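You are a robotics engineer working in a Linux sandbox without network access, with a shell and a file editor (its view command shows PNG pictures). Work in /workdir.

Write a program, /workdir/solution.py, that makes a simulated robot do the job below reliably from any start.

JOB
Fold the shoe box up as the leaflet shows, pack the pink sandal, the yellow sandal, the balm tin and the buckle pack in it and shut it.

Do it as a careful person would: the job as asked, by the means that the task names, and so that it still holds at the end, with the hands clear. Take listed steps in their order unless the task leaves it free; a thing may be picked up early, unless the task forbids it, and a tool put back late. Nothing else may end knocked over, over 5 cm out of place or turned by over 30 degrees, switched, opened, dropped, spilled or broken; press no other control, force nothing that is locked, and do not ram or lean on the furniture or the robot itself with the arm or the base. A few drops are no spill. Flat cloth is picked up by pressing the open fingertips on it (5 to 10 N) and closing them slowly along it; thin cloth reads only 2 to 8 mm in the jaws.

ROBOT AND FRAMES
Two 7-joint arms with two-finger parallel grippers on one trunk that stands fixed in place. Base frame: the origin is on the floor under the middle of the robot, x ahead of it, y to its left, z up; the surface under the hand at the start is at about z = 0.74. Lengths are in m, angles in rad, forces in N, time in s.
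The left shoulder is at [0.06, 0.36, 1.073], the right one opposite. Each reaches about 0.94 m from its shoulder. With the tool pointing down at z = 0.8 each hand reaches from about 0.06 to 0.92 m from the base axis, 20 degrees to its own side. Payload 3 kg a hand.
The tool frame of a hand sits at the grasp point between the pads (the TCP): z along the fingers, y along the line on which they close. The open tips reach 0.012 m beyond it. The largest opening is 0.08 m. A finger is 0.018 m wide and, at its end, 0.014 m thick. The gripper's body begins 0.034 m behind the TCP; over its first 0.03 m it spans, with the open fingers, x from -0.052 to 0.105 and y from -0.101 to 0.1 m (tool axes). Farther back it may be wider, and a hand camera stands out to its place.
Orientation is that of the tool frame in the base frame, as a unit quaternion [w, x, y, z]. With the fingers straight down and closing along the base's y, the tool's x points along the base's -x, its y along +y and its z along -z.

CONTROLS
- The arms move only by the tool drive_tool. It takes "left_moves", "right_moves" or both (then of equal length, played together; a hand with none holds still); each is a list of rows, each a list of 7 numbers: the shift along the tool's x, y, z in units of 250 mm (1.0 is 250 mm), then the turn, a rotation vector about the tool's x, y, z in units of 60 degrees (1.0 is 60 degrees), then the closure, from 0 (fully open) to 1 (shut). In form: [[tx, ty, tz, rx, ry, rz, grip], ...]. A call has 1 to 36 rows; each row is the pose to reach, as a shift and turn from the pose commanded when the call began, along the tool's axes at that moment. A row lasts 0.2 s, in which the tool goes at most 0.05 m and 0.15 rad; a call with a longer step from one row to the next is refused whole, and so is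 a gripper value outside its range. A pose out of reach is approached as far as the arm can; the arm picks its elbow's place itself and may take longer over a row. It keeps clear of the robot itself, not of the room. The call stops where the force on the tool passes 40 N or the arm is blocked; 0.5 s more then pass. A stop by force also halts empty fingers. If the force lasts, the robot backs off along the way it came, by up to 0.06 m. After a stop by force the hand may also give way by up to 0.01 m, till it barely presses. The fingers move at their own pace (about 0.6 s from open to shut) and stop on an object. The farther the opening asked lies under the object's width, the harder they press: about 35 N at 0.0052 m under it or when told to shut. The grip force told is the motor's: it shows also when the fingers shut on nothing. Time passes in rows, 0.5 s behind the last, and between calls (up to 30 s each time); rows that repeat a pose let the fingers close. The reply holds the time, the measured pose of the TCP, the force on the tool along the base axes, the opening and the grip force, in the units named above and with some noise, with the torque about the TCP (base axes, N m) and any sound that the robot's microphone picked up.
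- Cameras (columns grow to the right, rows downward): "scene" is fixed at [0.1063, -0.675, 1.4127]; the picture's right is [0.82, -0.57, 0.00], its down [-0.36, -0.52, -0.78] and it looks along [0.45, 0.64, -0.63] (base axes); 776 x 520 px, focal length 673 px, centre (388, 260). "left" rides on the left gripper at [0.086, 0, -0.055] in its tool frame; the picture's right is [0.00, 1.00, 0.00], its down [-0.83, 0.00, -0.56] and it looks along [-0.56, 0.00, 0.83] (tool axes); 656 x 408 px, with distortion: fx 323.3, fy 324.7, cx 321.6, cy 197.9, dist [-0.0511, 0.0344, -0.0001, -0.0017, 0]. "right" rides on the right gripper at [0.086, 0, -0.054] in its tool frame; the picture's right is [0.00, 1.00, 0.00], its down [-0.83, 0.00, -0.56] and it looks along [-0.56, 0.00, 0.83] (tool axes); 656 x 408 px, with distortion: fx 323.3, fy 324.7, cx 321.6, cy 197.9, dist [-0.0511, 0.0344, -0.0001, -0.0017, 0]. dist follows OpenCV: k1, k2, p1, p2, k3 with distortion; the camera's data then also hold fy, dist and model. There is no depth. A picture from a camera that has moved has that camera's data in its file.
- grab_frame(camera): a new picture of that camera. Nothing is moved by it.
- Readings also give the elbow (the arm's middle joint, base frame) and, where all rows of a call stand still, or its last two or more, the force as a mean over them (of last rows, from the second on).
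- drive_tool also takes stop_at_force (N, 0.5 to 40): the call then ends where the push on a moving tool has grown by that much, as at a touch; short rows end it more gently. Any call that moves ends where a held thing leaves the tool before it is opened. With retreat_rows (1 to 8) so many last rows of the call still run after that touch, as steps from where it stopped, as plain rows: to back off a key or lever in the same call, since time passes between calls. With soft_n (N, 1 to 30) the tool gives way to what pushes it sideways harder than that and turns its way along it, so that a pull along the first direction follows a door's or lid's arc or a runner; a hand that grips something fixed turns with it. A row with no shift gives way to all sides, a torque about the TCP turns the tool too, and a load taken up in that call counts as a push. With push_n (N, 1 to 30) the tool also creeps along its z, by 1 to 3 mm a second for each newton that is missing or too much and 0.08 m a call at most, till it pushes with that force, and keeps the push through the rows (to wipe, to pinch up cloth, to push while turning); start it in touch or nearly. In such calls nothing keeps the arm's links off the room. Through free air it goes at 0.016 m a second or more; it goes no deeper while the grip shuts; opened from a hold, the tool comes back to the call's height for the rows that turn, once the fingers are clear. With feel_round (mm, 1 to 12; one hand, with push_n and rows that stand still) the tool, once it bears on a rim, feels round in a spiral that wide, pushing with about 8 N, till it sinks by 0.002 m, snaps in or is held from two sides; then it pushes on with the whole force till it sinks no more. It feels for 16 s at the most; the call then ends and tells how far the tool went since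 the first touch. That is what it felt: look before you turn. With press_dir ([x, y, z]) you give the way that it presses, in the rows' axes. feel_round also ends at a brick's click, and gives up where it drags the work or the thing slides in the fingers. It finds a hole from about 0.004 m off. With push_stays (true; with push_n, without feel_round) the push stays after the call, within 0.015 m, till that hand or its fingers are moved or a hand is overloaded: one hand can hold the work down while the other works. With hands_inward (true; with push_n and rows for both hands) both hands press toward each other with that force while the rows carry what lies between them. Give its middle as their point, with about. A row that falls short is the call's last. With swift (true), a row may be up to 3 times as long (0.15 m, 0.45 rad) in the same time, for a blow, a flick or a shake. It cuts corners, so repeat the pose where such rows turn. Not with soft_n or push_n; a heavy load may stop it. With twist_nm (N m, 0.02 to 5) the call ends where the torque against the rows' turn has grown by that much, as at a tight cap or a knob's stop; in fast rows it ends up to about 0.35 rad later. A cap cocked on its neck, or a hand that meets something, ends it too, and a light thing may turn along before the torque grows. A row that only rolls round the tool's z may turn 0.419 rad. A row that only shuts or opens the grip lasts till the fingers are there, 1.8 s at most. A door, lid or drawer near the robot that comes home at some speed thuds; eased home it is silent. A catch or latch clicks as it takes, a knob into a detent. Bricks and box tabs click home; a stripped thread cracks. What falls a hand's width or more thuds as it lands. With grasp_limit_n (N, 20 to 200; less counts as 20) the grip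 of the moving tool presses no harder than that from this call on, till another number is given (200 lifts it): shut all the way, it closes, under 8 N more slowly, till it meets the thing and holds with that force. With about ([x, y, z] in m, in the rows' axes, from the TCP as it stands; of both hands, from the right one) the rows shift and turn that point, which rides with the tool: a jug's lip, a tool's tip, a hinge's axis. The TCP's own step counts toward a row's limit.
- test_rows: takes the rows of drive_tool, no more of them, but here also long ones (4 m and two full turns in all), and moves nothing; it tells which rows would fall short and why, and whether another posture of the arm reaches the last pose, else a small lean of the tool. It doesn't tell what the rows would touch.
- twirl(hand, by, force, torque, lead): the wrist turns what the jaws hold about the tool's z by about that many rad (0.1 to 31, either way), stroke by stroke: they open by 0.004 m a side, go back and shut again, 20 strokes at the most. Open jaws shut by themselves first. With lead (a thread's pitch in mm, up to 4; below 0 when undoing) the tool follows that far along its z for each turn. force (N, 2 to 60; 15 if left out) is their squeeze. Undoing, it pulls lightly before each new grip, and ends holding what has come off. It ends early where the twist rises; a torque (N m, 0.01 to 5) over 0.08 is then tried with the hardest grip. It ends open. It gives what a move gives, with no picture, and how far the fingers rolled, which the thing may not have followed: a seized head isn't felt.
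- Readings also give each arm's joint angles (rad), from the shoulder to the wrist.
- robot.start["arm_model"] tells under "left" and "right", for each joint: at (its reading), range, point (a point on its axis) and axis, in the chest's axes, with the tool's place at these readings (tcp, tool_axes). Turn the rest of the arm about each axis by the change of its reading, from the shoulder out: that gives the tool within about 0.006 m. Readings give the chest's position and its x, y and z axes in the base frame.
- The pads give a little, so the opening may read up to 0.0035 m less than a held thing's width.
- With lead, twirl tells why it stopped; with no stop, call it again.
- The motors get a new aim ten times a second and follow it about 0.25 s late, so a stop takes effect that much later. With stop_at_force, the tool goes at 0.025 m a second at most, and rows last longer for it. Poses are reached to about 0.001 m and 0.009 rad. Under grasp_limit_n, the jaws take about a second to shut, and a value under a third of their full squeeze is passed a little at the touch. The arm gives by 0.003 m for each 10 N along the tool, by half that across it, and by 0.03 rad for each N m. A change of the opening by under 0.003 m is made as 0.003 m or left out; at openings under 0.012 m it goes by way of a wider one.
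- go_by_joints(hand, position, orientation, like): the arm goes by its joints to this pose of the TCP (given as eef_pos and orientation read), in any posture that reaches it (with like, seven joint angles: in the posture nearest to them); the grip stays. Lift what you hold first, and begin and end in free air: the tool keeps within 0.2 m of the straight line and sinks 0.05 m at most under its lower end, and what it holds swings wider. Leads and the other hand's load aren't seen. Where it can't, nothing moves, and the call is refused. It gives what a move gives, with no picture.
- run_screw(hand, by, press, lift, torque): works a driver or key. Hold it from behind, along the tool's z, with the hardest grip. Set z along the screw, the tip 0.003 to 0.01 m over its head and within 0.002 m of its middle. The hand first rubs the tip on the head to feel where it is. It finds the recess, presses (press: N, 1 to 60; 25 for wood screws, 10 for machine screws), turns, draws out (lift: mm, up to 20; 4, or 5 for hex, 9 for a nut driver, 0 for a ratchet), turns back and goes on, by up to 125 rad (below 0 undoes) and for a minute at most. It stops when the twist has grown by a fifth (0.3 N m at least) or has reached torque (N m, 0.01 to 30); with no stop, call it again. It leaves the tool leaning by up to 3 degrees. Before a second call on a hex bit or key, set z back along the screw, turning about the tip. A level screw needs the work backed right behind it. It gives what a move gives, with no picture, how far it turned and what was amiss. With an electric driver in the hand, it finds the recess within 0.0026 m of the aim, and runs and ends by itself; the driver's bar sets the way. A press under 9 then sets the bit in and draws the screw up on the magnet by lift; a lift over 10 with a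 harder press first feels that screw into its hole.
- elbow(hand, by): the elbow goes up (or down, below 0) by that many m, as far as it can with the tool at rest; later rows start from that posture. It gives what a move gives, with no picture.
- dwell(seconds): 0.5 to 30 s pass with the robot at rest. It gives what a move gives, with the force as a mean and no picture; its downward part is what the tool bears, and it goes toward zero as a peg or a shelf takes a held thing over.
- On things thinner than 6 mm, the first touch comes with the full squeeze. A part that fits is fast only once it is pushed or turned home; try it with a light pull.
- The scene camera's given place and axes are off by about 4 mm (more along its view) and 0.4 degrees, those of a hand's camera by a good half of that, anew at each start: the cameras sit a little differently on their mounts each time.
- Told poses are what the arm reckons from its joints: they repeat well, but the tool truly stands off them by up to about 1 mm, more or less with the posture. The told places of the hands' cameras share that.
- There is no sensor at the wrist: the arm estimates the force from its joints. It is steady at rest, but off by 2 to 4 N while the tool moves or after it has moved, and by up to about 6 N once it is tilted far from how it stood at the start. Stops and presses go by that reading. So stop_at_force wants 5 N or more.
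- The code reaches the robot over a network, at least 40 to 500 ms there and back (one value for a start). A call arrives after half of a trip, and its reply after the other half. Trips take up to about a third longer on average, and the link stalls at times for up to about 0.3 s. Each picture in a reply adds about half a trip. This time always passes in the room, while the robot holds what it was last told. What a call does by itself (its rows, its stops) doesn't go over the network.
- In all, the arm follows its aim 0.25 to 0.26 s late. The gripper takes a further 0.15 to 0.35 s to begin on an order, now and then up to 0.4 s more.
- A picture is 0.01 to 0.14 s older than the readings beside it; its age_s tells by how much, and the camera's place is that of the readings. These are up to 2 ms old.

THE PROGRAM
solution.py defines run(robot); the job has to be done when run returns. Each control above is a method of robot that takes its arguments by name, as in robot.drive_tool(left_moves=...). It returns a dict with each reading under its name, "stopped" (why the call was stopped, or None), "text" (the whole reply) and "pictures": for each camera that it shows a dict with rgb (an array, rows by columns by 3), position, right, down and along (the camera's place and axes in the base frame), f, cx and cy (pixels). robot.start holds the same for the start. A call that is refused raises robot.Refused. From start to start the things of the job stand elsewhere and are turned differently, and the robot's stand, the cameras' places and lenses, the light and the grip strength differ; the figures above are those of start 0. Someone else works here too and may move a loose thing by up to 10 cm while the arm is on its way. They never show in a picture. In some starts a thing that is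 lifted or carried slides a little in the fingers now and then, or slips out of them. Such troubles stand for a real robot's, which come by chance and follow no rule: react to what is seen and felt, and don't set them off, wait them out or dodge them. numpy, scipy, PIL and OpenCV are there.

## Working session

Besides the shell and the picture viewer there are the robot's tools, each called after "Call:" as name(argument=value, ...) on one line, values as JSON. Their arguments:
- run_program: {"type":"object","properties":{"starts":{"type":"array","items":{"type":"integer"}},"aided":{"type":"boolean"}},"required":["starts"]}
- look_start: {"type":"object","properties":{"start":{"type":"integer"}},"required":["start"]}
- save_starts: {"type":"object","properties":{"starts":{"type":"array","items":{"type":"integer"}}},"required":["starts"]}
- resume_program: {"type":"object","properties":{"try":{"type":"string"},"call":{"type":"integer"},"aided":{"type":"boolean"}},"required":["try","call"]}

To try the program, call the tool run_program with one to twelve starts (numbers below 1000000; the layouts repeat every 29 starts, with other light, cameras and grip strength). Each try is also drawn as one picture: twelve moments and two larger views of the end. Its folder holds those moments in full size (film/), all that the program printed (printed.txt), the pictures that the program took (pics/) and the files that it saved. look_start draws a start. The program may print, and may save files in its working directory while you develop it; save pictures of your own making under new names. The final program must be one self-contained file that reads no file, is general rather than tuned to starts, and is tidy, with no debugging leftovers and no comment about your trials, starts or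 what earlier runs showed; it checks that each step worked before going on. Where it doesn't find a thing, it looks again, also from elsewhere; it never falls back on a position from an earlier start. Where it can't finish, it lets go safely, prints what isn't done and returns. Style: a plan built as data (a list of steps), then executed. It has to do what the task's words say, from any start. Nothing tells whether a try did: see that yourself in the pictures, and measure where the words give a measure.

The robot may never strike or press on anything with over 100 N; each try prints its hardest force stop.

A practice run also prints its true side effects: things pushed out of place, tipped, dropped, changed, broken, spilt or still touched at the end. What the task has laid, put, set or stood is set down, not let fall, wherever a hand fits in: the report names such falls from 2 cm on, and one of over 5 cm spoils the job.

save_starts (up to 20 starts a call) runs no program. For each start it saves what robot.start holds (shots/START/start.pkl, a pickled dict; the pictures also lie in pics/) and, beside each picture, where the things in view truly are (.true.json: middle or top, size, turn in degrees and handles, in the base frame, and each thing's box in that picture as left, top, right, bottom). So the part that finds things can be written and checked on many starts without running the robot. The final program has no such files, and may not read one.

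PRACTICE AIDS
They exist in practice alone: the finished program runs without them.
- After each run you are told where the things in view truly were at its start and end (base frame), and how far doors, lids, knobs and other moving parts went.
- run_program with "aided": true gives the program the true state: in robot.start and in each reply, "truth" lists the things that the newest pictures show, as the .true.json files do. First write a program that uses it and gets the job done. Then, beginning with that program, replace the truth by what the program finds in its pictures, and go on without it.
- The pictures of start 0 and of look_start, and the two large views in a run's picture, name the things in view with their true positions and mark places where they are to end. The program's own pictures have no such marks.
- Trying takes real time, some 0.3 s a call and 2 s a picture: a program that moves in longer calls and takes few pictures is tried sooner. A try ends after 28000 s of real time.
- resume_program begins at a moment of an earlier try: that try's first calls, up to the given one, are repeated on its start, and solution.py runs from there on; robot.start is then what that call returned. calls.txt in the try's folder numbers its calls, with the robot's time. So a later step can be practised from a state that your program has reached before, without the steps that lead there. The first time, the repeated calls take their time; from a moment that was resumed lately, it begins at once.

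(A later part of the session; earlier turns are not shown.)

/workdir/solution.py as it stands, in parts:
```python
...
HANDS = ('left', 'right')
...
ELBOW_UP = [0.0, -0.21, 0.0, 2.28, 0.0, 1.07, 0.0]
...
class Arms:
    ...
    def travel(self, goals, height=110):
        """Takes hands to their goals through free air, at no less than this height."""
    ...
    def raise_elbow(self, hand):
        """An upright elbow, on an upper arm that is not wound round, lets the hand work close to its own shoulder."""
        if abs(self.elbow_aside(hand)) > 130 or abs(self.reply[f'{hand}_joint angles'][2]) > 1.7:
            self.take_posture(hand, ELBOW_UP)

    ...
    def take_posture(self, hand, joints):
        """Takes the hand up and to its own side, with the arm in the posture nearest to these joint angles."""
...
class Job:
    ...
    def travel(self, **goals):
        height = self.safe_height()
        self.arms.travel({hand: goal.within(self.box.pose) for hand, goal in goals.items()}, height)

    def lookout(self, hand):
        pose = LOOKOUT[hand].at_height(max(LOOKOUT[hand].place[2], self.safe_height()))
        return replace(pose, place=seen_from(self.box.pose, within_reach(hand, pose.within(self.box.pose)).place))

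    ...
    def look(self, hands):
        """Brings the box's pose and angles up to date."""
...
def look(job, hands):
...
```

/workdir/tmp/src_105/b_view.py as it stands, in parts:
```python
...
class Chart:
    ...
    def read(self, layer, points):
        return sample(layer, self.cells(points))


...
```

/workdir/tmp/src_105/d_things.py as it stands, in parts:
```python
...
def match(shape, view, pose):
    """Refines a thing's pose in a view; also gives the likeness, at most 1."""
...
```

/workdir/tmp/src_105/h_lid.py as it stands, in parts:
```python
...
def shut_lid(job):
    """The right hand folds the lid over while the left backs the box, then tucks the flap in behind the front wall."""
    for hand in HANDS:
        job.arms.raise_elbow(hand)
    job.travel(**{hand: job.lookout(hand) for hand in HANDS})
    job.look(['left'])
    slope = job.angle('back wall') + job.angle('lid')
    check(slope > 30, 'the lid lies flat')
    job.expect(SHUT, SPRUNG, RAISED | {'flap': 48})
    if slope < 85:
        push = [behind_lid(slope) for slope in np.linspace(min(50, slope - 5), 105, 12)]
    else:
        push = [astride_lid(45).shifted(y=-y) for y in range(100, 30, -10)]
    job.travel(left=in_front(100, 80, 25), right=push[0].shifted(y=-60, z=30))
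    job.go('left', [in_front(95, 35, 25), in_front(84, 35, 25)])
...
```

```bash
cd /workdir && cat src/i_pack.py
```

```text
# ---------------------------------------------------------------------------------------------------- moving the things

GRIP_HEIGHT = 20.0
FINGERS = [rectangle(-11, 11, 17, 60), rectangle(-11, 11, -60, -17)]
BOX_INSIDE = rectangle(-104, 104, -79, 72)
WALLS = [rectangle(-108, 108, 72, 83), rectangle(-108, -104, -80, 80), rectangle(104, 108, -80, 80)]
PARKING_Y = 190     # from here on to the left, the raised lid is well away
# For packing, a sandal is held so that its toe comes to the front, and the pack by its narrow side.
PACKING_TWISTS = {'pink sandal': [180], 'yellow sandal': [180], 'balm tin': range(0, 360, 15), 'buckle pack': [0, 180]}


def hand_for(pose):
    """The left hand, which does the packing, takes all that it reaches with ease."""
    at_ease = pose[1] > -170 and np.linalg.norm(pose[:2] - SHOULDER['left']) < REACH
    return 'left' if at_ease or pose[1] > 0 else 'right'


def in_box(job, pose):
    return bool(job.locked) and overlap(placed(pose, rectangle(-1, 1, -1, 1)), [placed(job.box.pose, BOX_INSIDE)])


def grip_pose(x, y, yaw, gap):
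    return Pose(vec(x, y, GRIP_HEIGHT), rz(yaw) @ DOWN, gap)


def footprints_beside(job, name):
    return [SHAPES[other].footprint(pose) for other, pose in job.things.items() if other != name]


def headroom(job):
    """A chart of how far the hand's body would be from the leaflet and from a raised lid."""
    lid = ROOM.paint([polygon for polygon in job.box.polygons() if polygon[:, 2].max() > 58])
    return np.minimum(job.table.room, ROOM.distance(lid) - ROOM.distance(~lid))


def room_for_hand(job, room, name, hand, x, y, yaw):
    """The least room that the hand has round it when it grips at (x, y) with this yaw; below zero if it can't."""
    if abs(wrap(yaw - WRIST_MIDDLE[hand])) > 125:
        return -100
    obstacles = footprints_beside(job, name) + [placed(job.box.pose, wall) for wall in WALLS if job.locked]
    crowded = any(overlap(placed((x, y, yaw), finger), obstacles) for finger in FINGERS)
    return ROOM.read(room, placed((x, y, yaw), HAND_OUTLINE)).min().clip(max=30) - 35 * crowded


def grip_merit(job, room, name, hand, twist):
    """How good it is to take a thing with the hand turned back from it by this twist; in the box the jaws close along u."""
    x, y, yaw = job.things[name]
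    if in_box(job, (x, y, yaw)):
        return -abs(wrap(yaw - twist - job.box.pose[2] + 90))
    return (room_for_hand(job, room, name, hand, x, y, yaw - twist) + 20 * (twist in PACKING_TWISTS[name])
            - 0.05 * abs(wrap(yaw - twist - WRIST_MIDDLE[hand] / 2)))


def make_way(job, hand, pose):
    """Takes the other hand aside if it is near the place that this hand is going to."""
    other, = set(HANDS) - {hand}
    if np.linalg.norm(job.arms.aim[other].place[:2] - pose[:2]) < 400:
        job.arms.travel({other: Pose(vec(500, 1.25 * SHOULDER[other][1], 300), DOWN)}, 300)


def locate(job, name):
    """Looks at a thing from close above; if it is not where it was, looks all over the table.  Returns the hand for it."""
    for search in (False, True, True):
        if search and job.find_things(job.survey_views(), [name]):
            continue
        pose = job.things[name]
        hand = hand_for(pose)
        make_way(job, hand, pose)
        job.arms.raise_elbow(hand)
        over = Pose(vec(min(pose[0], job.table.leaflet_x - 20), pose[1], 200), DOWN)
        job.arms.travel({hand: within_reach(hand, over)}, job.safe_height())
        pose = spot(name, [job.view(hand)], Chart.around(pose, 190, 2), leniency=0.15 * in_box(job, pose))
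        if pose is not None:
            job.things[name] = pose
            return hand
    raise Trouble(f'the {name} is not found')


def pick(job, name, hand):
    """Takes hold of a thing that has just been located; returns the twist: its yaw less the hand's."""
    shape, arms, room = SHAPES[name], job.arms, headroom(job)
    spacing = {'balm tin': 15, 'buckle pack': 90}.get(name, 180)
    for _ in range(4):
        x, y, yaw = job.things[name]
        twist = max(range(0, 360, spacing), key=lambda twist: grip_merit(job, room, name, hand, twist))
        arms.travel({hand: grip_pose(x, y, yaw - twist, WIDE).at_height(120)})
        pose = spot(name, [job.view(hand)], Chart.around((x, y), 190, 2), leniency=0.1 + 0.1 * in_box(job, (x, y, yaw)))
        check(pose is not None, f'the {name} is no longer under the hand')
        job.things[name] = pose = vec(*pose[:2], yaw + wrap(pose[2] - yaw, 2 * spacing) * (spacing > 15))
        if np.hypot(*(pose[:2] - (x, y))) < 12 and abs(pose[2] - yaw) < 15:
            break
    width = shape.size[twist % 180 == 0]
    opening = min(WIDE, width + (7 if in_box(job, pose) else 20))
    grip = grip_pose(*placed(pose, (0, -2 if spacing == 180 else 0)), pose[2] - twist, opening)
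    arms.drive({hand: [grip.shifted(z=60), grip.shifted(z=45 if job.locked else 35)]}, step=20)
    arms.attempt({hand: [grip]}, step=4, stop_at_force=8)
    check(arms.aim[hand].place[2] < GRIP_HEIGHT + 3, f'a finger has met something beside the {name}')
    check(width - 20 < arms.jaws(hand, 0, grasp_limit_n=shape.squeeze) < width + 4, f'the {name} is not in the jaws')
    job.carried = name, hand, arms.aim[hand]
    return twist


def set_down(job, name, hand, goal):
    """Carries the thing level to over the goal, lowers it till it stands and lets go."""
    arms = job.arms

    def carry(path, **options):
        failure = arms.attempt({hand: path}, **options)
        if 'left the tool' in (failure or '') or arms.measured(hand).gap < 12:
            job.carried = None
            raise Trouble(f'the {name} has slipped out of the jaws')
        return failure

    failure = carry(job.carrying_way(goal), step=25)
    check(not failure, failure)
    carry([arms.aim[hand].at_height(goal.place[2] - 1.5)], step=4, stop_at_force=7)
    check(arms.aim[hand].place[2] < goal.place[2] + 12, f'the {name} has met something on its way down')
    job.carried = None
    arms.jaws(hand, max(arms.measured(hand).gap, SHAPES[name].size[1]) + 5.5)
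    arms.drive({hand: [arms.aim[hand].at_height(110)]}, grasp_limit_n=FULL_GRIP)
    arms.settle([hand])


def swept_zone(job):
    """The parts of the table that the box and the hands pass over in sliding and folding."""
    outline = cv2.convexHull(np.float32(np.vstack([panel.outline for panel in PANELS.values()]) * 1.04))[:, 0]
    way = slide_path(job.box.pose, job.work_pose)
    return work_zone(job.work_pose) + [placed(pose, polygon) for pose in way for polygon in (outline, rectangle(-40, 40, -395, 255))]


def meeting_place(job, twist):
    """A pose on the blank, beside its floor, where the right hand can leave a thing for the left."""
    places = placed(job.box.pose, [(u, v) for u in (-70, 0) for v in (-135, 135)])
    return vec(*min(places, key=lambda place: np.linalg.norm(place - (500, 0))), twist or 90)


def parking_place(job, name, twist):
    """The nearest pose of a thing that is out of the way and leaves room for the left hand, now and when it comes back."""
    shape, pose, room = SHAPES[name], job.things[name], headroom(job)
    for_fingers = [placed(job.things[other], finger) for other in job.things.keys() - {name} if 'sandal' in other for finger in FINGERS]
    free = np.minimum.reduce([job.table.inland - 22, ROOM.distance(ROOM.paint(swept_zone(job) + for_fingers)) - 15,
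                              ROOM.distance(ROOM.paint(footprints_beside(job, name))) - 20])
    rim = np.vstack([np.linspace(a, b, 5) for a, b in zip(shape.footprint(ORIGIN), np.roll(shape.footprint(ORIGIN), 1, 0))])
    places = [(x, y) for x in range(260, 830, 10) for y in range(PARKING_Y + 10, 560, 10)
              if 260 < np.linalg.norm((x, y) - SHOULDER['left']) < REACH - 20 and ROOM.read(free, vec((x, y))) > 8
              and (x < job.table.leaflet_x - 20 or ROOM.read(room, vec((x, y))) > 125)]
    goals = sorted((vec(*place, yaw + twist) for place in places for yaw in range(-135, 46, 15)),
                   key=lambda goal: np.hypot(*(goal - pose)[:2]) + 0.3 * abs(wrap(goal[2] - pose[2])))
    spares = [ROOM.read(free, placed(goal, rim)).min() for goal in goals]

    def can_grip(goal, twist):
        return room_for_hand(job, room, name, 'left', *goal[:2], goal[2] - twist) > 10

    for wanted in (24, 12, 0, -8):
        for goal, spare in zip(goals, spares):
            if spare > wanted and can_grip(goal, twist) and any(can_grip(goal, later) for later in PACKING_TWISTS[name]):
                return goal
    raise Trouble(f'there is no free place for the {name}')


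def set_aside(job, name, hand, twist):
    """The right hand passes the thing in its jaws on to the left; the left hand parks it."""
    goal = parking_place(job, name, twist) if hand == 'left' else meeting_place(job, twist)
    make_way(job, hand, goal)
    set_down(job, name, hand, grip_pose(*goal[:2], goal[2] - twist, 0))
    job.things[name] = goal


def is_parked(job, name):
    return job.things[name][1] > PARKING_Y - 30 and not overlap(SHAPES[name].footprint(job.things[name]), swept_zone(job))


def clear_the_way(job):
    """Gathers the things in front of the blank, out of the way of the folding; none then has to pass over the raised lid."""
    for name in SHAPES:
        if not is_parked(job, name):
            hand = locate(job, name)
            for _ in range(3):
                if not is_parked(job, name):
                    set_aside(job, name, hand, pick(job, name, hand))
                    hand = locate(job, name)
            check(is_parked(job, name), f'the {name} is still in the way')


def take_for_packing(job, name):
    """Picks a thing up as it has to be held for packing; if the hand can't get at it so, lays it better first."""
    for _ in range(3):
        check(locate(job, name) == 'left', f"the {name} is out of the left hand's reach")
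        twist = pick(job, name, 'left')
        if twist in PACKING_TWISTS[name]:
            return
        set_aside(job, name, 'left', twist)
    raise Trouble(f'the {name} cannot be taken the right way round')


def lies_at(job, name, u, v):
    """Looks into the box: does the thing lie along it at (u, v)?  The demands get looser from attempt to attempt."""
    job.travel(right=job.lookout('right'))
    job.travel(left=Pose(vec(-25, 0, job.safe_height()), DOWN))
    pose = spot(name, [job.view('left')], Chart.around(job.box.pose, 190, 2), leniency=0.2)
    if pose is None or not in_box(job, pose):
        return False
    job.things[name] = pose
    askew = wrap(pose[2] - job.box.pose[2] - 90, 180) * (SHAPES[name].turns > 1)
    errors = np.abs([*(seen_from(job.box.pose, pose[:2]) - (u, v)), askew])
    return all(errors < vec(9, 6, 8) + 4 * job.attempts[name])


def pack(job, name, u, v):
    """Puts a thing in the box at (u, v), from the table or from wherever a slip has left it."""
    job.attempts[name] += 1
    if job.attempts[name] == 1 or not lies_at(job, name, u, v):
        job.look_from_lookout('left')
        take_for_packing(job, name)
        set_down(job, name, 'left', Pose(vec(u, v, GRIP_HEIGHT + 2 * HALF_CARD), ACROSS['left'], 0).within(job.box.pose))
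        check(lies_at(job, name, u, v), f'the {name} is not seen at its place in the box')
    PEEK(job, 'left', 'over ' + name, ())
    del job.things[name]


def part_sandals(job):
    """Opens the jaws between the sandals to make room for the small things; in two goes, as the box may slide along."""
    between = Pose(vec(0, -5, TIP + 6), ACROSS['left'], 0)
    for width in (40, 52):
        job.look_from_lookout('left')
        job.travel(left=between.at_height(100))
        job.go('left', [between.shifted(z=20), between], step=20)
        for _ in range(3):
            gaps = np.arange(job.arms.measured('left').gap + 4, width, 4)
            if not job.attempt('left', [between.opened(gap) for gap in (*gaps, *[width] * 4)]):
                break
        check(job.arms.measured('left').gap > width - 3, 'the sandals do not give way')
        job.go('left', [between.opened(25)] * 3 + [between.opened(25).at_height(110)])
        PEEK(job, 'left', 'parted', ())
```

```bash
cd /workdir && cat > tmp/qs.py <<'EOF'
import re, sys, glob
import numpy as np
for d in sorted(sum((glob.glob(f'/workdir/runs/{r}_*') for r in sys.argv[1:]), [])):
    try: L = open(d + '/log.txt').read().split('\n')
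    except Exception: continue
    segs = []; cur = None
    for ln in L:
        if re.match(r'# \d+ @', ln):
            cur = [] if 'shut the lid' in ln else None
            if cur is not None: segs.append(cur)
        if ln.startswith('# >>') and cur is not None:
            cur = []; segs.append(cur)
        m = re.search(r'shut_lid:\d+.*q\[(.*?)\] \[(.*?)\]', ln)
        if m and cur is not None:
            cur.append([list(map(float, m.group(i).split())) for i in (1, 2)])
    for s in segs:
        if not s: continue
        a = np.array(s)
        print(d[-14:], 'L0', a[0, 0, :3], 'max', np.abs(a[:, 0, 0]).max(), np.abs(a[:, 0, 2]).max(), '| R0', a[0, 1, :3], 'max', np.abs(a[:, 1, 0]).max(), np.abs(a[:, 1, 2]).max(), 'q6', a[:, 1, 5].min(), len(a))
EOF
python3 tmp/qs.py 099 100 105
```

```text
s/099_start104 L0 [ 0.2 -0.2  0.1] max 1.5 1.2 | R0 [-0.  -0.3  0.4] max 1.0 0.5 q6 0.2 20
s/099_start112 L0 [-0.8  0.3  0.9] max 0.8 0.9 | R0 [0.4 0.1 0.1] max 0.4 0.1 q6 0.6 1
s/099_start112 L0 [-0.8  0.3  0.9] max 0.8 0.9 | R0 [0.4 0.1 0.1] max 0.4 0.1 q6 0.6 1
s/099_start112 L0 [-0.8  0.3  0.9] max 0.8 0.9 | R0 [0.4 0.1 0.1] max 0.4 0.1 q6 0.6 1
s/099_start112 L0 [-0.8  0.3  0.9] max 0.8 0.9 | R0 [0.4 0.1 0.1] max 0.4 0.1 q6 0.6 1
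s/099_start112 L0 [-0.8  0.3  0.9] max 0.8 0.9 | R0 [0.4 0.1 0.1] max 0.4 0.1 q6 0.6 1
s/099_start112 L0 [-0.8  0.3  0.9] max 0.8 0.9 | R0 [0.4 0.1 0.1] max 0.4 0.1 q6 0.6 1
s/099_start113 L0 [-1.2  0.4  1.4] max 1.4 1.6 | R0 [ 0.4  0.1 -0.1] max 1.0 0.5 q6 0.5 22
s/099_start114 L0 [0.  0.3 0.2] max 0.4 0.5 | R0 [0.2 0.3 0.1] max 0.8 0.3 q6 0.6 20
s/099_start115 L0 [-0.6 -0.1  0.9] max 0.9 1.0 | R0 [ 0.5 -0.1 -0.1] max 1.2 0.8 q6 0.4 20
s/099_start116 L0 [ 0.2 -0.3  0.1] max 2.4 2.2 | R0 [ 0.2 -0.3  0.3] max 1.1 0.6 q6 0.2 21
s/099_start117 L0 [-0.5 -0.1  0.8] max 0.8 1.0 | R0 [ 0.4 -0.1 -0.1] max 1.1 0.8 q6 0.4 20
s/099_start118 L0 [-1.3  0.3  1.6] max 1.5 1.8 | R0 [ 0.4 -0.  -0.1] max 1.1 0.6 q6 0.4 20
ns/100_start21 L0 [ 0.3 -0.4 -0.1] max 1.7 1.1 | R0 [ 0.7 -0.5 -0.2] max 1.6 1.0 q6 0.4 14
ns/100_start21 L0 [ 0.7 -0.4 -0.5] max 2.4 2.1 | R0 [ 0.5 -0.4  0.1] max 1.3 0.7 q6 0.2 20
ns/100_start42 L0 [0.  0.3 0.2] max 0.3 0.5 | R0 [0.2 0.3 0.1] max 0.8 0.4 q6 0.6 20
ns/100_start48 L0 [ 0.2  0.3 -0. ] max 0.3 0.3 | R0 [0.2 0.3 0.1] max 0.8 0.3 q6 0.6 20
s/105_start104 L0 [ 1.  -0.4 -0.7] max 2.5 2.2 | R0 [ 1.3 -0.5 -1. ] max 2.9 2.2 q6 -0.3 11
s/105_start104 L0 [ 1.  -0.3 -0.7] max 2.6 2.2 | R0 [ 0.4 -0.3  0. ] max 1.2 0.7 q6 0.3 21
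s/105_start112 L0 [-0.6 -0.1  0.9] max 0.9 1.0 | R0 [ 0.6 -0.1 -0.3] max 1.3 0.9 q6 0.5 20
s/105_start114 L0 [0.  0.3 0.2] max 0.4 0.5 | R0 [ 0.3  0.3 -0. ] max 0.8 0.4 q6 0.6 20
ns/105_start21 L0 [-0.  -0.4  0.4] max 1.6 1.1 | R0 [ 0.7 -0.4 -0.2] max 1.5 0.9 q6 0.4 14
ns/105_start21 L0 [ 0.4 -0.4 -0.1] max 2.3 2.5 | R0 [ 0.5 -0.4  0.1] max 1.3 0.7 q6 0.2 19
ns/105_start36 L0 [-0.1  0.3  0.3] max 0.5 0.6 | R0 [0.2 0.3 0.1] max 0.8 0.4 q6 0.5 20
ns/105_start38 L0 [ 0.2 -0.2  0.1] max 0.5 0.1 | R0 [ 1.5 -0.4 -1.2] max 2.9 2.3 q6 -0.1 20
ns/105_start58 L0 [-0.3 -0.4  0.7] max 2.2 2.5 | R0 [ 0.4 -0.3  0. ] max 1.2 0.7 q6 0.3 20
ns/105_start63 L0 [ 0.2 -0.1  0. ] max 0.3 0.1 | R0 [ 1.2 -0.2 -0.8] max 2.9 1.9 q6 -0.6 12
ns/105_start63 L0 [ 0.2 -0.1  0.1] max 0.6 0.9 | R0 [ 0.3 -0.2  0.1] max 1.1 0.7 q6 0.3 20
```

```bash
cd /workdir && grep -n "shut the lid" runs/105_start21/log.txt; awk '/# 27 @/{f=1} f' runs/105_start21/log.txt | grep -v "^#    !" | cut -c1-260 | head -48; grep "box \[" runs/105_start21/notes.txt | head -2
```

```text
839:# 27 @719 1530s shut the lid
859:# >> shut the lid: a pose is out of reach
# 27 @719 1530s shut the lid
720 1533s shut_lid:1512 | l [0.7 159.7 221.5] F[0.6 -0.1 -0.9] g80.0 | r [0.2 -280.6 221.9] F[-0.9 0.7 -0.5] g78.5 | q[-0. -0.4 0.4 2.8 0.2 0.8 -1.5] [0.7 -0.4 -0.2 2.8 -0.1 0.8 -0.9]
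721 pic 107 left
#    721 look107 d[-0.   0.3] -0.0 err [2.1 2.3] -0.0 bw=32(42)
722 1538s shut_lid:1521 | l [0.5 113.6 86.8] F[0.7 -0.2 -0.2] g58.9 | r [-0.4 -335.8 126.7] F[-1.4 2. 2.8] g61.2 | q[0.3 0.1 0.1 2.7 1.2 0.4 -2.4] [1. -0.2 -0.9 2.9 1.3 0.8 -1. ]
723 1540s shut_lid:1522 | l [1.4 97.7 42.1] F[1.7 -0.1 0.6] g58.9 | r [-0.1 -335.7 126.8] F[-1.3 2. 2.8] g61.2 | q[0.3 0.3 0.2 2.7 1.4 0.4 -2.6] [1. -0.2 -0.9 2.9 1.3 0.8 -1. ]
724 1543s shut_lid:1523 | l [1.4 97.5 42.3] F[1. -0.3 -0.7] g58.9 | r [-0.3 -100.5 129.8] F[-1.7 -0.4 1.2] g61.2 | q[0.3 0.3 0.2 2.7 1.4 0.4 -2.6] [1.4 0.2 -0.6 2.6 2. 0.7 -1. ]
725 1546s shut_lid:1525 | l [1.2 98.8 42.2] F[0.3 1.9 0.1] g58.9 | r [-0.8 -76.2 72. ] F[0.3 -2.9 1.6] g60.8 | q[0.3 0.3 0.2 2.7 1.4 0.4 -2.6] [1.3 0.4 -0.5 2.5 2.2 0.8 -1.1]
726 1548s shut_lid:1527 | l [0.3 154.3 145.4] F[-0.2 -0. -2.1] g58.9 | r [-1.1 -75. 73.3] F[0.3 0.3 2.2] g61.4 | q[0.1 -0.1 0. 2.8 1. 0.7 -2.4] [1.3 0.4 -0.5 2.5 2.2 0.8 -1.1]
727 1549s shut_lid:1528 | l [0.6 154.1 145. ] F[-0. 0.2 -1.3] g58.9 | r [-1. -67. 70.3] F[-1.2 0.8 2.8] g61.4 | q[0.1 -0.1 0. 2.8 1. 0.7 -2.4] [1.4 0.4 -0.5 2.4 2. 0.5 -0.8]
728 1552s shut_lid:1531 | l [1. 91.4 118.1] F[1.2 0.6 1.2] g59.1 | r [-0.9 -66.8 69.3] F[-1.4 0.7 0.4] g61.2 | q[0.2 0. 0.1 2.7 1.2 0.6 -2.4] [1.4 0.4 -0.5 2.4 2. 0.5 -0.8]
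729 1553s shut_lid:1531 | l [1. 83.2 104.6] F[1.6 2.8 2.3] g58.9 | r [-0.7 -67.5 69.4] F[-2.3 -1.3 0.6] g61.6 | q[0.3 0.1 0.1 2.7 1.3 0.6 -2.5] [1.4 0.4 -0.5 2.4 2. 0.5 -0.8]
730 1555s shut_lid:1531 | l [1.3 74.3 101.8] F[0.8 5. 2.2] g58.9 | r [-0.6 -68.3 69.1] F[-2.4 -3.6 -0.4] g60.2 | q[0.3 0.1 0.1 2.7 1.3 0.6 -2.5] [1.4 0.4 -0.5 2.4 2. 0.5 -0.8]
731 1556s shut_lid:1535 | l [1.4 76.8 91.4] F[1. 2.6 0.4] g58.9 | r [-0.2 -66.1 68.5] F[-2. -2.5 1.5] g59.5 | q[0.3 0.1 0.2 2.7 1.3 0.5 -2.5] [1.4 0.4 -0.5 2.4 1.9 0.4 -0.7]
732 1557s shut_lid:1535 | l [1.2 77. 82.3] F[2.1 3.4 0.6] g58.9 | r [0.2 -63.8 67.3] F[-2. -2.2 4.4] g59.1 | q[0.3 0.1 0.2 2.7 1.3 0.4 -2.4] [1.4 0.4 -0.5 2.4 1.7 0.4 -0.5]
733 1560s shut_lid:1535 | l [1.6 78.7 77.7] F[0.5 5.3 0.2] g58.9 | r [-0.2 -61.9 66.3] F[-0.8 -3.7 3.3] g58.7 | q[1.6 0.3 -1.1 2.7 1.4 0.6 -2.4] [1.5 0.5 -0.5 2.3 1.5 0.4 -0.3]
734 1561s shut_lid:1535 | l [1.3 80.5 76.3] F[1.1 7.5 0.8] g58.9 | r [-0.4 -61.3 64. ] F[-3.3 -8.2 5.9] g59.5 | q[1.6 0.3 -1.1 2.7 1.4 0.6 -2.4] [1.5 0.5 -0.5 2.3 1.3 0.4 -0.1]
   ! left hand out of reach, approached as far as the arm can: row 2 (row 2: the arm would meet the other arm; short by 0.003 m and 0.052 rad)
   ! [1.616, 0.319, -1.065, 2.677, 1.396, 0.585, -2.382] [1.506, 0.471, -0.525, 2.349, 1.337, 0.358, -0.105] [0.1258, 0.22, 1.361] [0.1151, -0.156, 1.322]
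# >> shut the lid: a pose is out of reach
735 1563s withdraw:982 | l [1.6 77.8 209.7] F[1.4 0.6 -1.5] g58.9 | r [-0.4 -59. 63. ] F[-1. -0.4 2. ] g59.1 | q[2.4 0.7 -2. 2.7 1.2 1.1 -2.1] [1.5 0.5 -0.5 2.3 1.3 0.4 -0.1]
736 1564s withdraw:982 | l [1.3 77.9 209.5] F[1.4 -0.1 -1.7] g58.9 | r [-0.7 -58.7 209.2] F[-0.5 2.2 -0.1] g58.7 | q[2.4 0.7 -2. 2.7 1.2 1.1 -2.1] [1.7 0. -0.9 2.5 0.4 0.4 0.6]
737 1565s take_posture:779 | l [0.7 78.3 300. ] F[1. -0.1 -2.1] g58.9 | r [-0.2 -59. 208.8] F[-0.2 2. -0.6] g58.7 | q[2.5 0.9 -2.2 2.6 1. 1.3 -2. ] [1.7 0. -0.8 2.5 0.4 0.4 0.6]
738 1569s take_posture:779 | l [121.8 277.1 339.6] F[0.3 0.1 -0.8] g79.4 | r [-0.2 -58.9 208.6] F[-0.4 1.7 -0.1] g58.7 | q[1.6 0.9 -1.9 2.2 0.8 1.4 -0.6] [1.7 0. -0.8 2.5 0.4 0.4 0.6]
739 1573s take_posture:781 | l [121.9 277.8 340.3] F[1.6 -0.4 -2.7] g79.4 | r [-0.3 -58.8 208.6] F[-1.4 2.2 0. ] g58.7 | q[0. -0.2 -0. 2.3 -0. 1.1 0. ] [1.7 0. -0.8 2.5 0.4 0.4 0.6]
740 1577s withdraw:986 | l [0.4 159.6 209.5] F[1.4 0.2 -0.6] g79.4 | r [0.9 -280.7 209. ] F[-1.8 1.1 -0.1] g78.5 | q[0.4 -0.4 -0.1 2.8 -0. 0.7 -1.4] [1.4 -0.6 -0.9 2.8 -0.6 0.8 -0.5]
741 1578s take_posture:779 | l [0.2 159.5 209.6] F[1.3 0.9 -0.5] g79.4 | r [0.5 -280.9 299.8] F[-1. -0.5 0.8] g78.5 | q[0.4 -0.4 -0.1 2.8 -0. 0.7 -1.4] [1.3 -0.8 -0.7 2.7 -0.6 1.2 -0.5]
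742 1581s take_posture:779 | l [0.1 159.7 209.6] F[1.9 0.1 -0.5] g79.4 | r [197.5 -438.8 339.5] F[-1.5 2. 2.4] g78.5 | q[0.4 -0.4 -0.1 2.8 -0. 0.7 -1.4] [1.1 -0.4 -1. 2.3 -0.3 1.1 0.3]
743 1584s take_posture:781 | l [0.1 159.6 209.6] F[1.1 0.7 0.1] g79.4 | r [196.7 -438.8 340.2] F[-1.2 -0.1 2.1] g78.5 | q[0.4 -0.4 -0.1 2.8 -0. 0.7 -1.4] [0. -0.2 0. 2.3 0. 1.1 0. ]
744 1587s shut_lid:1512 | l [0.1 159.5 209.7] F[1.5 -0.1 -1.1] g79.4 | r [0.1 -280.2 209.2] F[-0.6 0.3 0.6] g78.5 | q[0.4 -0.4 -0.1 2.8 -0. 0.7 -1.4] [0.5 -0.4 0.1 2.8 0. 0.7 -1. ]
745 pic 108 left
#    745 look108 d[-2.1  1.2] 0.1 err [-0.5 -0.7] 0.1 bw=91 lid=81(85) fla=60(92)
746 1594s shut_lid:1521 | l [0.1 112.4 86.1] F[0.7 0.5 -0.7] g59.5 | r [0. -234.9 102.1] F[0.1 0.7 1.7] g60.4 | q[0.7 0.1 -0.3 2.7 1.2 0.5 -2.4] [0.6 0.1 -0.2 2.8 1.9 0.8 -1.2]
747 1595s shut_lid:1522 | l [-0.8 97.8 42.6] F[0.9 0.1 -0.9] g59.5 | r [-0.1 -235. 102.2] F[0.1 0.7 1.4] g60.4 | q[0.7 0.3 -0.3 2.7 1.5 0.5 -2.6] [0.6 0.1 -0.2 2.8 1.9 0.8 -1.2]
748 1597s shut_lid:1523 | l [-0.4 98. 42.4] F[1.3 0.4 -1.3] g59.5 | r [-0.6 -114.2 72.6] F[-0.5 0. 1.9] g60.4 | q[0.7 0.3 -0.3 2.7 1.5 0.5 -2.6] [0.7 0.3 -0. 2.5 2.2 0.7 -1.2]
749 1599s shut_lid:1525 | l [-0.3 98.2 42.4] F[1.4 1.1 -1.4] g59.5 | r [-0.6 -74.1 72.6] F[-0.5 -1.4 -0.1] g60.6 | q[0.7 0.3 -0.3 2.7 1.5 0.5 -2.6] [0.8 0.4 0. 2.4 2.2 0.6 -1.2]
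750 1601s shut_lid:1527 | l [-1.1 154.8 145.5] F[0.7 0.9 -2.4] g59.5 | r [-0.6 -73.3 72.6] F[-1.2 1.6 -0.1] g60.4 | q[0.6 -0.1 -0.4 2.8 1. 0.7 -2.4] [0.8 0.4 0. 2.4 2.2 0.6 -1.2]
751 1602s shut_lid:1528 | l [-0.8 154.4 145.3] F[1.1 0.8 -2.6] g59.5 | r [0.3 -66. 68.9] F[-2. 0.6 0.4] g60.4 | q[0.6 -0.1 -0.4 2.8 1. 0.7 -2.4] [0.8 0.4 0.1 2.3 2. 0.3 -0.9]
752 1605s shut_lid:1531 | l [-0.6 93.3 113.2] F[2. -0.1 -0.1] g59.5 | r [0.4 -65.9 69.2] F[-1.9 0.6 0.8] g60.4 | q[0.7 0. -0.3 2.7 1.2 0.6 -2.5] [0.8 0.4 0.1 2.3 2. 0.3 -0.9]
753 1606s shut_lid:1531 | l [-0.7 83.4 102.5] F[0.5 0.1 0.1] g59.5 | r [0.4 -65.9 69.1] F[-1.8 0.7 0.9] g60.4 | q[0.7 0.1 -0.3 2.7 1.3 0.6 -2.5] [0.8 0.4 0.1 2.3 2. 0.3 -0.9]
754 1607s shut_lid:1531 | l [-0.2 73.7 99.2] F[0.6 0.1 -0.5] g59.5 | r [0.4 -65.9 69.2] F[-1.7 0.5 0.9] g60.4 | q[0.7 0.1 -0.3 2.7 1.3 0.6 -2.5] [0.8 0.4 0.1 2.3 2. 0.3 -0.9]
755 1608s shut_lid:1535 | l [-0.1 75.7 89.3] F[0.8 0.1 0.1] g59.5 | r [-0.2 -63.7 67.4] F[-1.9 0.3 1.5] g60.4 | q[0.7 0.1 -0.3 2.7 1.3 0.5 -2.5] [0.9 0.4 0.1 2.3 1.8 0.2 -0.7]
756 1609s shut_lid:1535 | l [-0.1 76.5 80.6] F[1. 0.9 0.5] g59.7 | r [-0.2 -61.5 65.5] F[-1.7 0.6 2.6] g60.4 | q[0.7 0.1 -0.2 2.7 1.3 0.4 -2.4] [0.9 0.4 0.1 2.3 1.6 0.2 -0.5]
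757 1613s shut_lid:1535 | l [-0. 78. 76.1] F[0.8 -0.6 -0.7] g59.5 | r [0.2 -60.8 63.4] F[-0.6 0.5 1. ] g60.4 | q[-0.7 0.3 1.1 2.8 0.4 0.1 -1.7] [0.9 0.4 0. 2.4 1.3 0.2 -0.2]
758 1616s shut_lid:1539 | l [-0.3 151.9 109.1] F[0.9 0.2 -0.7] g59.5 | r [-0.3 -59.8 64.1] F[-1. 1.1 0.6] g60.4 | q[-1.5 0.2 1.7 2.9 0.4 0.3 -1.8] [0.9 0.4 0.1 2.4 1.3 0.2 -0.2]
759 1618s shut_lid:1541 | l [-0.3 152. 109.1] F[1.4 0.2 -0.6] g59.5 | r [-0.1 -54.9 58.2] F[-2.5 1.5 1.2] g60.4 | q[-1.5 0.2 1.7 2.9 0.4 0.3 -1.8] [1.3 0.4 -0.3 2.3 0.7 0.3 0.5]
760 1622s shut_lid:1543 | l [-0.3 152. 109.1] F[1.5 0.3 -0.6] g59.5 | r [0. -54.9 58.2] F[-2.2 1. 1. ] g60.4 | q[-1.5 0.2 1.7 2.9 0.4 0.3 -1.8] [1.3 0.4 -0.3 2.3 0.7 0.3 0.5]
761 1623s shut_lid:1549 | l [-0.3 151.6 109.1] F[0.4 0.1 -0.6] g59.5 | r [-0.2 -146. 118.9] F[-1.3 0.9 -0.1] g60.4 | q[-1.5 0.2 1.7 2.9 0.4 0.3 -1.8] [1.3 0.1 -0.4 2.6 0.5 0.3 0.4]
   box [342.7  26.3   4. ] work [370.  56.  -2.] edge 198 margin 4
```

```bash
cd /workdir && python3 - <<'EOF'
p='src/h_lid.py'; s=open(p).read()
s=s.replace("""    for hand in HANDS:
        job.arms.raise_elbow(hand)
    job.travel(**{hand: job.lookout(hand) for hand in HANDS})
    job.look(['left'])
""","""    for hand in HANDS:
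        job.arms.take_posture(hand, ELBOW_UP)
    job.travel(**{hand: job.lookout(hand) for hand in HANDS})
    job.look(['left'])
""")
open(p,'w').write(s)
EOF
./build.py final && cat > tmp/unused.py <<'EOF'
import ast, re, collections
src = open('/workdir/solution.py').read(); t = ast.parse(src)
names = collections.Counter(re.findall(r'[A-Za-z_]\w*', src))
for n in ast.walk(t):
    if isinstance(n, (ast.FunctionDef, ast.ClassDef)) and names[n.name] < 2: print('unused def', n.name)
    if isinstance(n, ast.FunctionDef):
        body = collections.Counter(m.id for m in ast.walk(n) if isinstance(m, ast.Name) and isinstance(m.ctx, ast.Load))
        for a in n.args.args:
            if a.arg not in body and a.arg != 'self': print('unused arg', n.name, a.arg)
        for m in ast.walk(n):
            if isinstance(m, ast.Name) and isinstance(m.ctx, ast.Store) and m.id not in body and m.id != '_': print('unused local', n.name, m.id)
for n in t.body:
    if isinstance(n, ast.Assign):
        for m in ast.walk(n.targets[0]):
            if isinstance(m, ast.Name) and names[m.id] < 2: print('unused const', m.id)
    if isinstance(n, (ast.Import, ast.ImportFrom)):
        for a in n.names:
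            if names[(a.asname or a.name)] < 2: print('unused import', a.name)
for a in set(m.attr for m in ast.walk(t) if isinstance(m, ast.Attribute) and isinstance(m.ctx, ast.Store)):
    if not any(isinstance(m, ast.Attribute) and isinstance(m.ctx, ast.Load) and m.attr == a for m in ast.walk(t)): print('attr never read', a)
print(len(src.split('\n')), 'lines; longest', max(map(len, src.split('\n'))))
EOF
python3 tmp/unused.py; grep -n "PEEK\|open(\|truth\|pickle" solution.py; cp solution.py tmp/final_106.py; rm -rf tmp/src_106; cp -r src tmp/src_106
```

```text
unused def run
1839 lines; longest 137
```

Call:
run_program(starts=[119,120,121,122,123,124,125,126,127,128,129,130])

```text
start 119: the program ran to its end; ended at 1434 s after 645 calls; force stops 3, the hardest at 40 N; side effects: none; picture: runs/106_start119/film.png
truly, at the start (base frame, m): shoe box middle [0.541, 0.088, 0.741], turned -176.0 degrees; pink sandal middle [0.404, 0.426, 0.76], turned -39.0 degrees; shoe box inside top [0.541, 0.086, 0.743], turned -176.0 degrees; yellow sandal middle [0.344, -0.231, 0.76], turned -156.0 degrees; balm tin middle [0.553, 0.425, 0.75], turned -90.0 degrees; buckle pack middle [0.566, -0.348, 0.751], turned 30.0 degrees; shoe box left lid wing middle [0.675, -0.115, 0.741], turned to 0.0 degrees (shut 90.0, open 0.0); shoe box lid flap middle [0.56, -0.216, 0.741], turned to 0.0 degrees (shut 90.0, open 0.0); shoe box lid middle [0.554, -0.119, 0.741], turned to 0.0 degrees (shut 90.0, open 0.0); shoe box inner wall middle [0.531, 0.249, 0.741], turned to -0.0 degrees (shut 90.0, open 0.0); shoe box wall top middle [0.533, 0.221, 0.741], turned to -0.0 degrees (shut 90.0, open 0.0); shoe box right front ear middle [0.404, 0.187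, 0.741], turned to -0.0 degrees (shut 90.0, open 0.0); shoe box front wall middle [0.534, 0.194, 0.741], turned to -0.0 degrees (shut 90.0, open 0.0); shoe box left back ear middle [0.678, -0.01, 0.741], turned to 0.0 degrees (shut 90.0, open 0.0); shoe box back wall middle [0.548, -0.019, 0.741], turned to -0.0 degrees (shut 90.0, open 0.0); shoe box right lid wing middle [0.434, -0.13, 0.741], turned to 0.0 degrees (shut 90.0, open 0.0)
truly, at the end (base frame, m): shoe box middle [0.503, 0.089, 0.741], turned -180.0 degrees; shoe box wall top middle [0.502, 0.168, 0.791], turned to 89.6 degrees (shut 90.0, open 0.0); shoe box front wall middle [0.502, 0.171, 0.766], turned to 89.4 degrees (shut 90.0, open 0.0); shoe box inner wall middle [0.502, 0.164, 0.767], turned to 89.6 degrees (shut 90.0, open 0.0); shoe box lid flap middle [0.502, 0.16, 0.766], turned to 85.7 degrees (shut 90.0, open 0.0); shoe box lid middle [0.503, 0.082, 0.788], turned to 94.0 degrees (shut 90.0, open 0.0); shoe box left lid wing middle [0.603, 0.086, 0.77], turned to 97.6 degrees (shut 90.0, open 0.0); shoe box right lid wing middle [0.404, 0.084, 0.77], turned to 98.7 degrees (shut 90.0, open 0.0); shoe box left side middle [0.609, 0.09, 0.766], turned to 91.4 degrees (shut 90.0, open 0.0); shoe box right side middle [0.397, 0.088, 0.766], turned to 91.5 degrees (shut 90.0, open 0.0); shoe box back wall middle [0.504, 0.007, 0.766], turned to 87.6 degrees (shut 90.0, open 0.0); box leaflet middle [0.837, 0.116, 0.873], turned -88.0 degrees
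truly, parts that move: shoe box left lid wing turns from 90 (shut) to 0 (open) degrees: 0 at the start, 0 to 163.9 on the way, 97.6 at the end; shoe box lid flap turns from 90 (shut) to 0 (open) degrees: 0 at the start, 0 to 106.1 on the way, 85.7 at the end; shoe box lid turns from 90 (shut) to 0 (open) degrees: 0 at the start, -0.5 to 94 on the way, 94 at the end; shoe box inner wall turns from 90 (shut) to 0 (open) degrees: -0 at the start, -0 to 109.1 on the way, 89.6 at the end; shoe box wall top turns from 90 (shut) to 0 (open) degrees: -0 at the start, -0 to 97.3 on the way, 89.6 at the end; shoe box right front ear turns from 90 (shut) to 0 (open) degrees: -0 at the start, -73.2 to 144.8 on the way, 89.6 at the end; shoe box front wall turns from 90 (shut) to 0 (open) degrees: -0 at the start, -0 to 90.5 on the way, 89.4 at the end; shoe box left back ear turns from 90 (shut) to 0 (open) degrees: 0 at the start, -58 to 152.6 on the way, 89.5 at the end
gather the things out of the way: the yellow sandal is not in the jaws
prise up the near side: stopped in row 5 (right hand): the force on the tool passed its limit at 40 N (the readings are from after the stop); the commanded pose is now the measured one
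The box is folded, packed and shut.

start 120: the program ran to its end; ended at 1277 s after 613 calls; force stops 1, the hardest at 40 N; side effects: none; picture: runs/106_start120/film.png
truly, at the start (base frame, m): shoe box middle [0.663, -0.011, 0.741], turned 171.0 degrees; pink sandal middle [0.614, 0.337, 0.76], turned -68.0 degrees; shoe box inside top [0.663, -0.012, 0.743], turned 171.0 degrees; yellow sandal middle [0.514, -0.421, 0.76], turned 68.0 degrees; balm tin middle [0.699, 0.229, 0.75], turned -95.0 degrees; buckle pack middle [0.694, -0.426, 0.751], turned 81.0 degrees; shoe box lid flap middle [0.613, -0.31, 0.741], turned to 0.0 degrees (shut 90.0, open 0.0); shoe box right lid wing middle [0.509, -0.198, 0.741], turned to 0.0 degrees (shut 90.0, open 0.0); shoe box lid middle [0.629, -0.215, 0.741], turned to 0.0 degrees (shut 90.0, open 0.0); shoe box right front ear middle [0.551, 0.117, 0.741], turned to -0.0 degrees (shut 90.0, open 0.0); shoe box inner wall middle [0.689, 0.149, 0.741], turned to -0.0 degrees (shut 90.0, open 0.0); shoe box wall top middle [0.685, 0.122, 0.741], turned to -0.0 degrees (shut 90.0, open 0.0); shoe box right back ear middle [0.516, -0.094, 0.741], turned to 0.0 degrees (shut 90.0, open 0.0); shoe box front wall middle [0.68, 0.094, 0.741], turned to -0.0 degrees (shut 90.0, open 0.0); shoe box back wall middle [0.646, -0.115, 0.741], turned to -0.0 degrees (shut 90.0, open 0.0); shoe box left lid wing middle [0.748, -0.238, 0.741], turned to 0.0 degrees (shut 90.0, open 0.0)
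truly, at the end (base frame, m): shoe box wall top middle [0.641, 0.168, 0.791], turned to 90.0 degrees (shut 90.0, open 0.0); shoe box front wall middle [0.641, 0.172, 0.766], turned to 89.4 degrees (shut 90.0, open 0.0); shoe box inner wall middle [0.641, 0.165, 0.766], turned to 89.2 degrees (shut 90.0, open 0.0); shoe box lid flap middle [0.641, 0.16, 0.766], turned to 85.5 degrees (shut 90.0, open 0.0); shoe box lid middle [0.639, 0.083, 0.788], turned to 94.2 degrees (shut 90.0, open 0.0); shoe box left lid wing middle [0.739, 0.083, 0.769], turned to 97.5 degrees (shut 90.0, open 0.0); shoe box right lid wing middle [0.54, 0.088, 0.769], turned to 97.7 degrees (shut 90.0, open 0.0); shoe box left side middle [0.746, 0.088, 0.766], turned to 90.5 degrees (shut 90.0, open 0.0); shoe box right side middle [0.534, 0.092, 0.766], turned to 91.5 degrees (shut 90.0, open 0.0); shoe box back wall middle [0.638, 0.007, 0.766], turned to 87.6 degrees (shut 90.0, open 0.0); box leaflet middle [1.001, -0.013, 0.873], turned -91.0 degrees
truly, parts that move: shoe box lid flap turns from 90 (shut) to 0 (open) degrees: 0 at the start, 0 to 99.4 on the way, 85.5 at the end; shoe box right lid wing turns from 90 (shut) to 0 (open) degrees: 0 at the start, 0 to 164.8 on the way, 97.7 at the end; shoe box lid turns from 90 (shut) to 0 (open) degrees: 0 at the start, -0.6 to 94.2 on the way, 94.2 at the end; shoe box right front ear turns from 90 (shut) to 0 (open) degrees: -0 at the start, -53.2 to 146.5 on the way, 89.6 at the end; shoe box inner wall turns from 90 (shut) to 0 (open) degrees: -0 at the start, -0 to 110.3 on the way, 89.2 at the end; shoe box wall top turns from 90 (shut) to 0 (open) degrees: -0 at the start, -0.1 to 98.7 on the way, 90 at the end; shoe box right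 back ear turns from 90 (shut) to 0 (open) degrees: 0 at the start, -53.6 to 152.9 on the way, 89.5 at the end; shoe box front wall turns from 90 (shut) to 0 (open) degrees: -0 at the start, -0 to 90.8 on the way, 89.4 at the end
The box is folded, packed and shut.

start 121: the program ran to its end; ended at 1283 s after 596 calls; force stops 3, the hardest at 40 N; side effects: none; picture: runs/106_start121/film.png
truly, at the start (base frame, m): shoe box middle [0.437, 0.092, 0.741], turned 151.0 degrees; pink sandal middle [0.351, 0.378, 0.76], turned 91.0 degrees; shoe box inside top [0.436, 0.09, 0.743], turned 151.0 degrees; balm tin middle [0.429, 0.372, 0.75], turned 76.0 degrees; buckle pack middle [0.476, -0.248, 0.751], turned -82.0 degrees; box leaflet middle [0.771, -0.071, 0.873], turned -98.0 degrees; shoe box left back ear middle [0.501, -0.064, 0.741], turned to 0.0 degrees (shut 90.0, open 0.0); shoe box left lid wing middle [0.442, -0.151, 0.741], turned to 0.0 degrees (shut 90.0, open 0.0); shoe box left side middle [0.552, 0.029, 0.741], turned to 0.0 degrees (shut 90.0, open 0.0); shoe box inner wall middle [0.514, 0.234, 0.741], turned to -0.0 degrees (shut 90.0, open 0.0); shoe box wall top middle [0.501, 0.21, 0.741], turned to -0.0 degrees (shut 90.0, open 0.0); shoe box right front ear middle [0.373, 0.249, 0.741], turned to -0.0 degrees (shut 90.0, open 0.0); shoe box front wall middle [0.488, 0.185, 0.741], turned to -0.0 degrees (shut 90.0, open 0.0); shoe box back wall middle [0.386, -0.001, 0.741], turned to -0.0 degrees (shut 90.0, open 0.0); shoe box lid middle [0.337, -0.09, 0.741], turned to 0.0 degrees (shut 90.0, open 0.0); shoe box left front ear middle [0.603, 0.123, 0.741], turned to -0.0 degrees (shut 90.0, open 0.0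)
truly, at the end (base frame, m): shoe box wall top middle [0.485, 0.164, 0.791], turned to 89.7 degrees (shut 90.0, open 0.0); shoe box front wall middle [0.486, 0.168, 0.766], turned to 89.4 degrees (shut 90.0, open 0.0); shoe box inner wall middle [0.485, 0.161, 0.766], turned to 89.5 degrees (shut 90.0, open 0.0); shoe box lid flap middle [0.484, 0.156, 0.764], turned to 84.9 degrees (shut 90.0, open 0.0); shoe box lid middle [0.474, 0.08, 0.787], turned to 94.8 degrees (shut 90.0, open 0.0); shoe box right lid wing middle [0.376, 0.095, 0.768], turned to 99.2 degrees (shut 90.0, open 0.0); shoe box left lid wing middle [0.573, 0.069, 0.768], turned to 99.0 degrees (shut 90.0, open 0.0); shoe box right side middle [0.37, 0.101, 0.766], turned to 91.5 degrees (shut 90.0, open 0.0); shoe box left side middle [0.58, 0.073, 0.766], turned to 91.4 degrees (shut 90.0, open 0.0); shoe box back wall middle [0.464, 0.005, 0.766], turned to 87.6 degrees (shut 90.0, open 0.0); box leaflet middle [0.771, -0.071, 0.873], turned -98.0 degrees
truly, parts that move: shoe box left back ear turns from 90 (shut) to 0 (open) degrees: 0 at the start, -58 to 152 on the way, 89.5 at the end; shoe box left lid wing turns from 90 (shut) to 0 (open) degrees: 0 at the start, 0 to 166 on the way, 99 at the end; shoe box left side turns from 90 (shut) to 0 (open) degrees: 0 at the start, 0 to 156.3 on the way, 91.4 at the end; shoe box inner wall turns from 90 (shut) to 0 (open) degrees: -0 at the start, -0 to 109.9 on the way, 89.5 at the end; shoe box wall top turns from 90 (shut) to 0 (open) degrees: -0 at the start, -0.1 to 97.2 on the way, 89.7 at the end; shoe box right front ear turns from 90 (shut) to 0 (open) degrees: -0 at the start, -69.3 to 147.8 on the way, 89.6 at the end; shoe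 box front wall turns from 90 (shut) to 0 (open) degrees: -0 at the start, -0 to 90.5 on the way, 89.4 at the end; shoe box back wall turns from 90 (shut) to 0 (open) degrees: -0 at the start, -8.6 to 90.6 on the way, 87.6 at the end
The box is folded, packed and shut.

start 122: the program ran to its end; ended at 1281 s after 608 calls; force stops 0; side effects: none; picture: runs/106_start122/film.png
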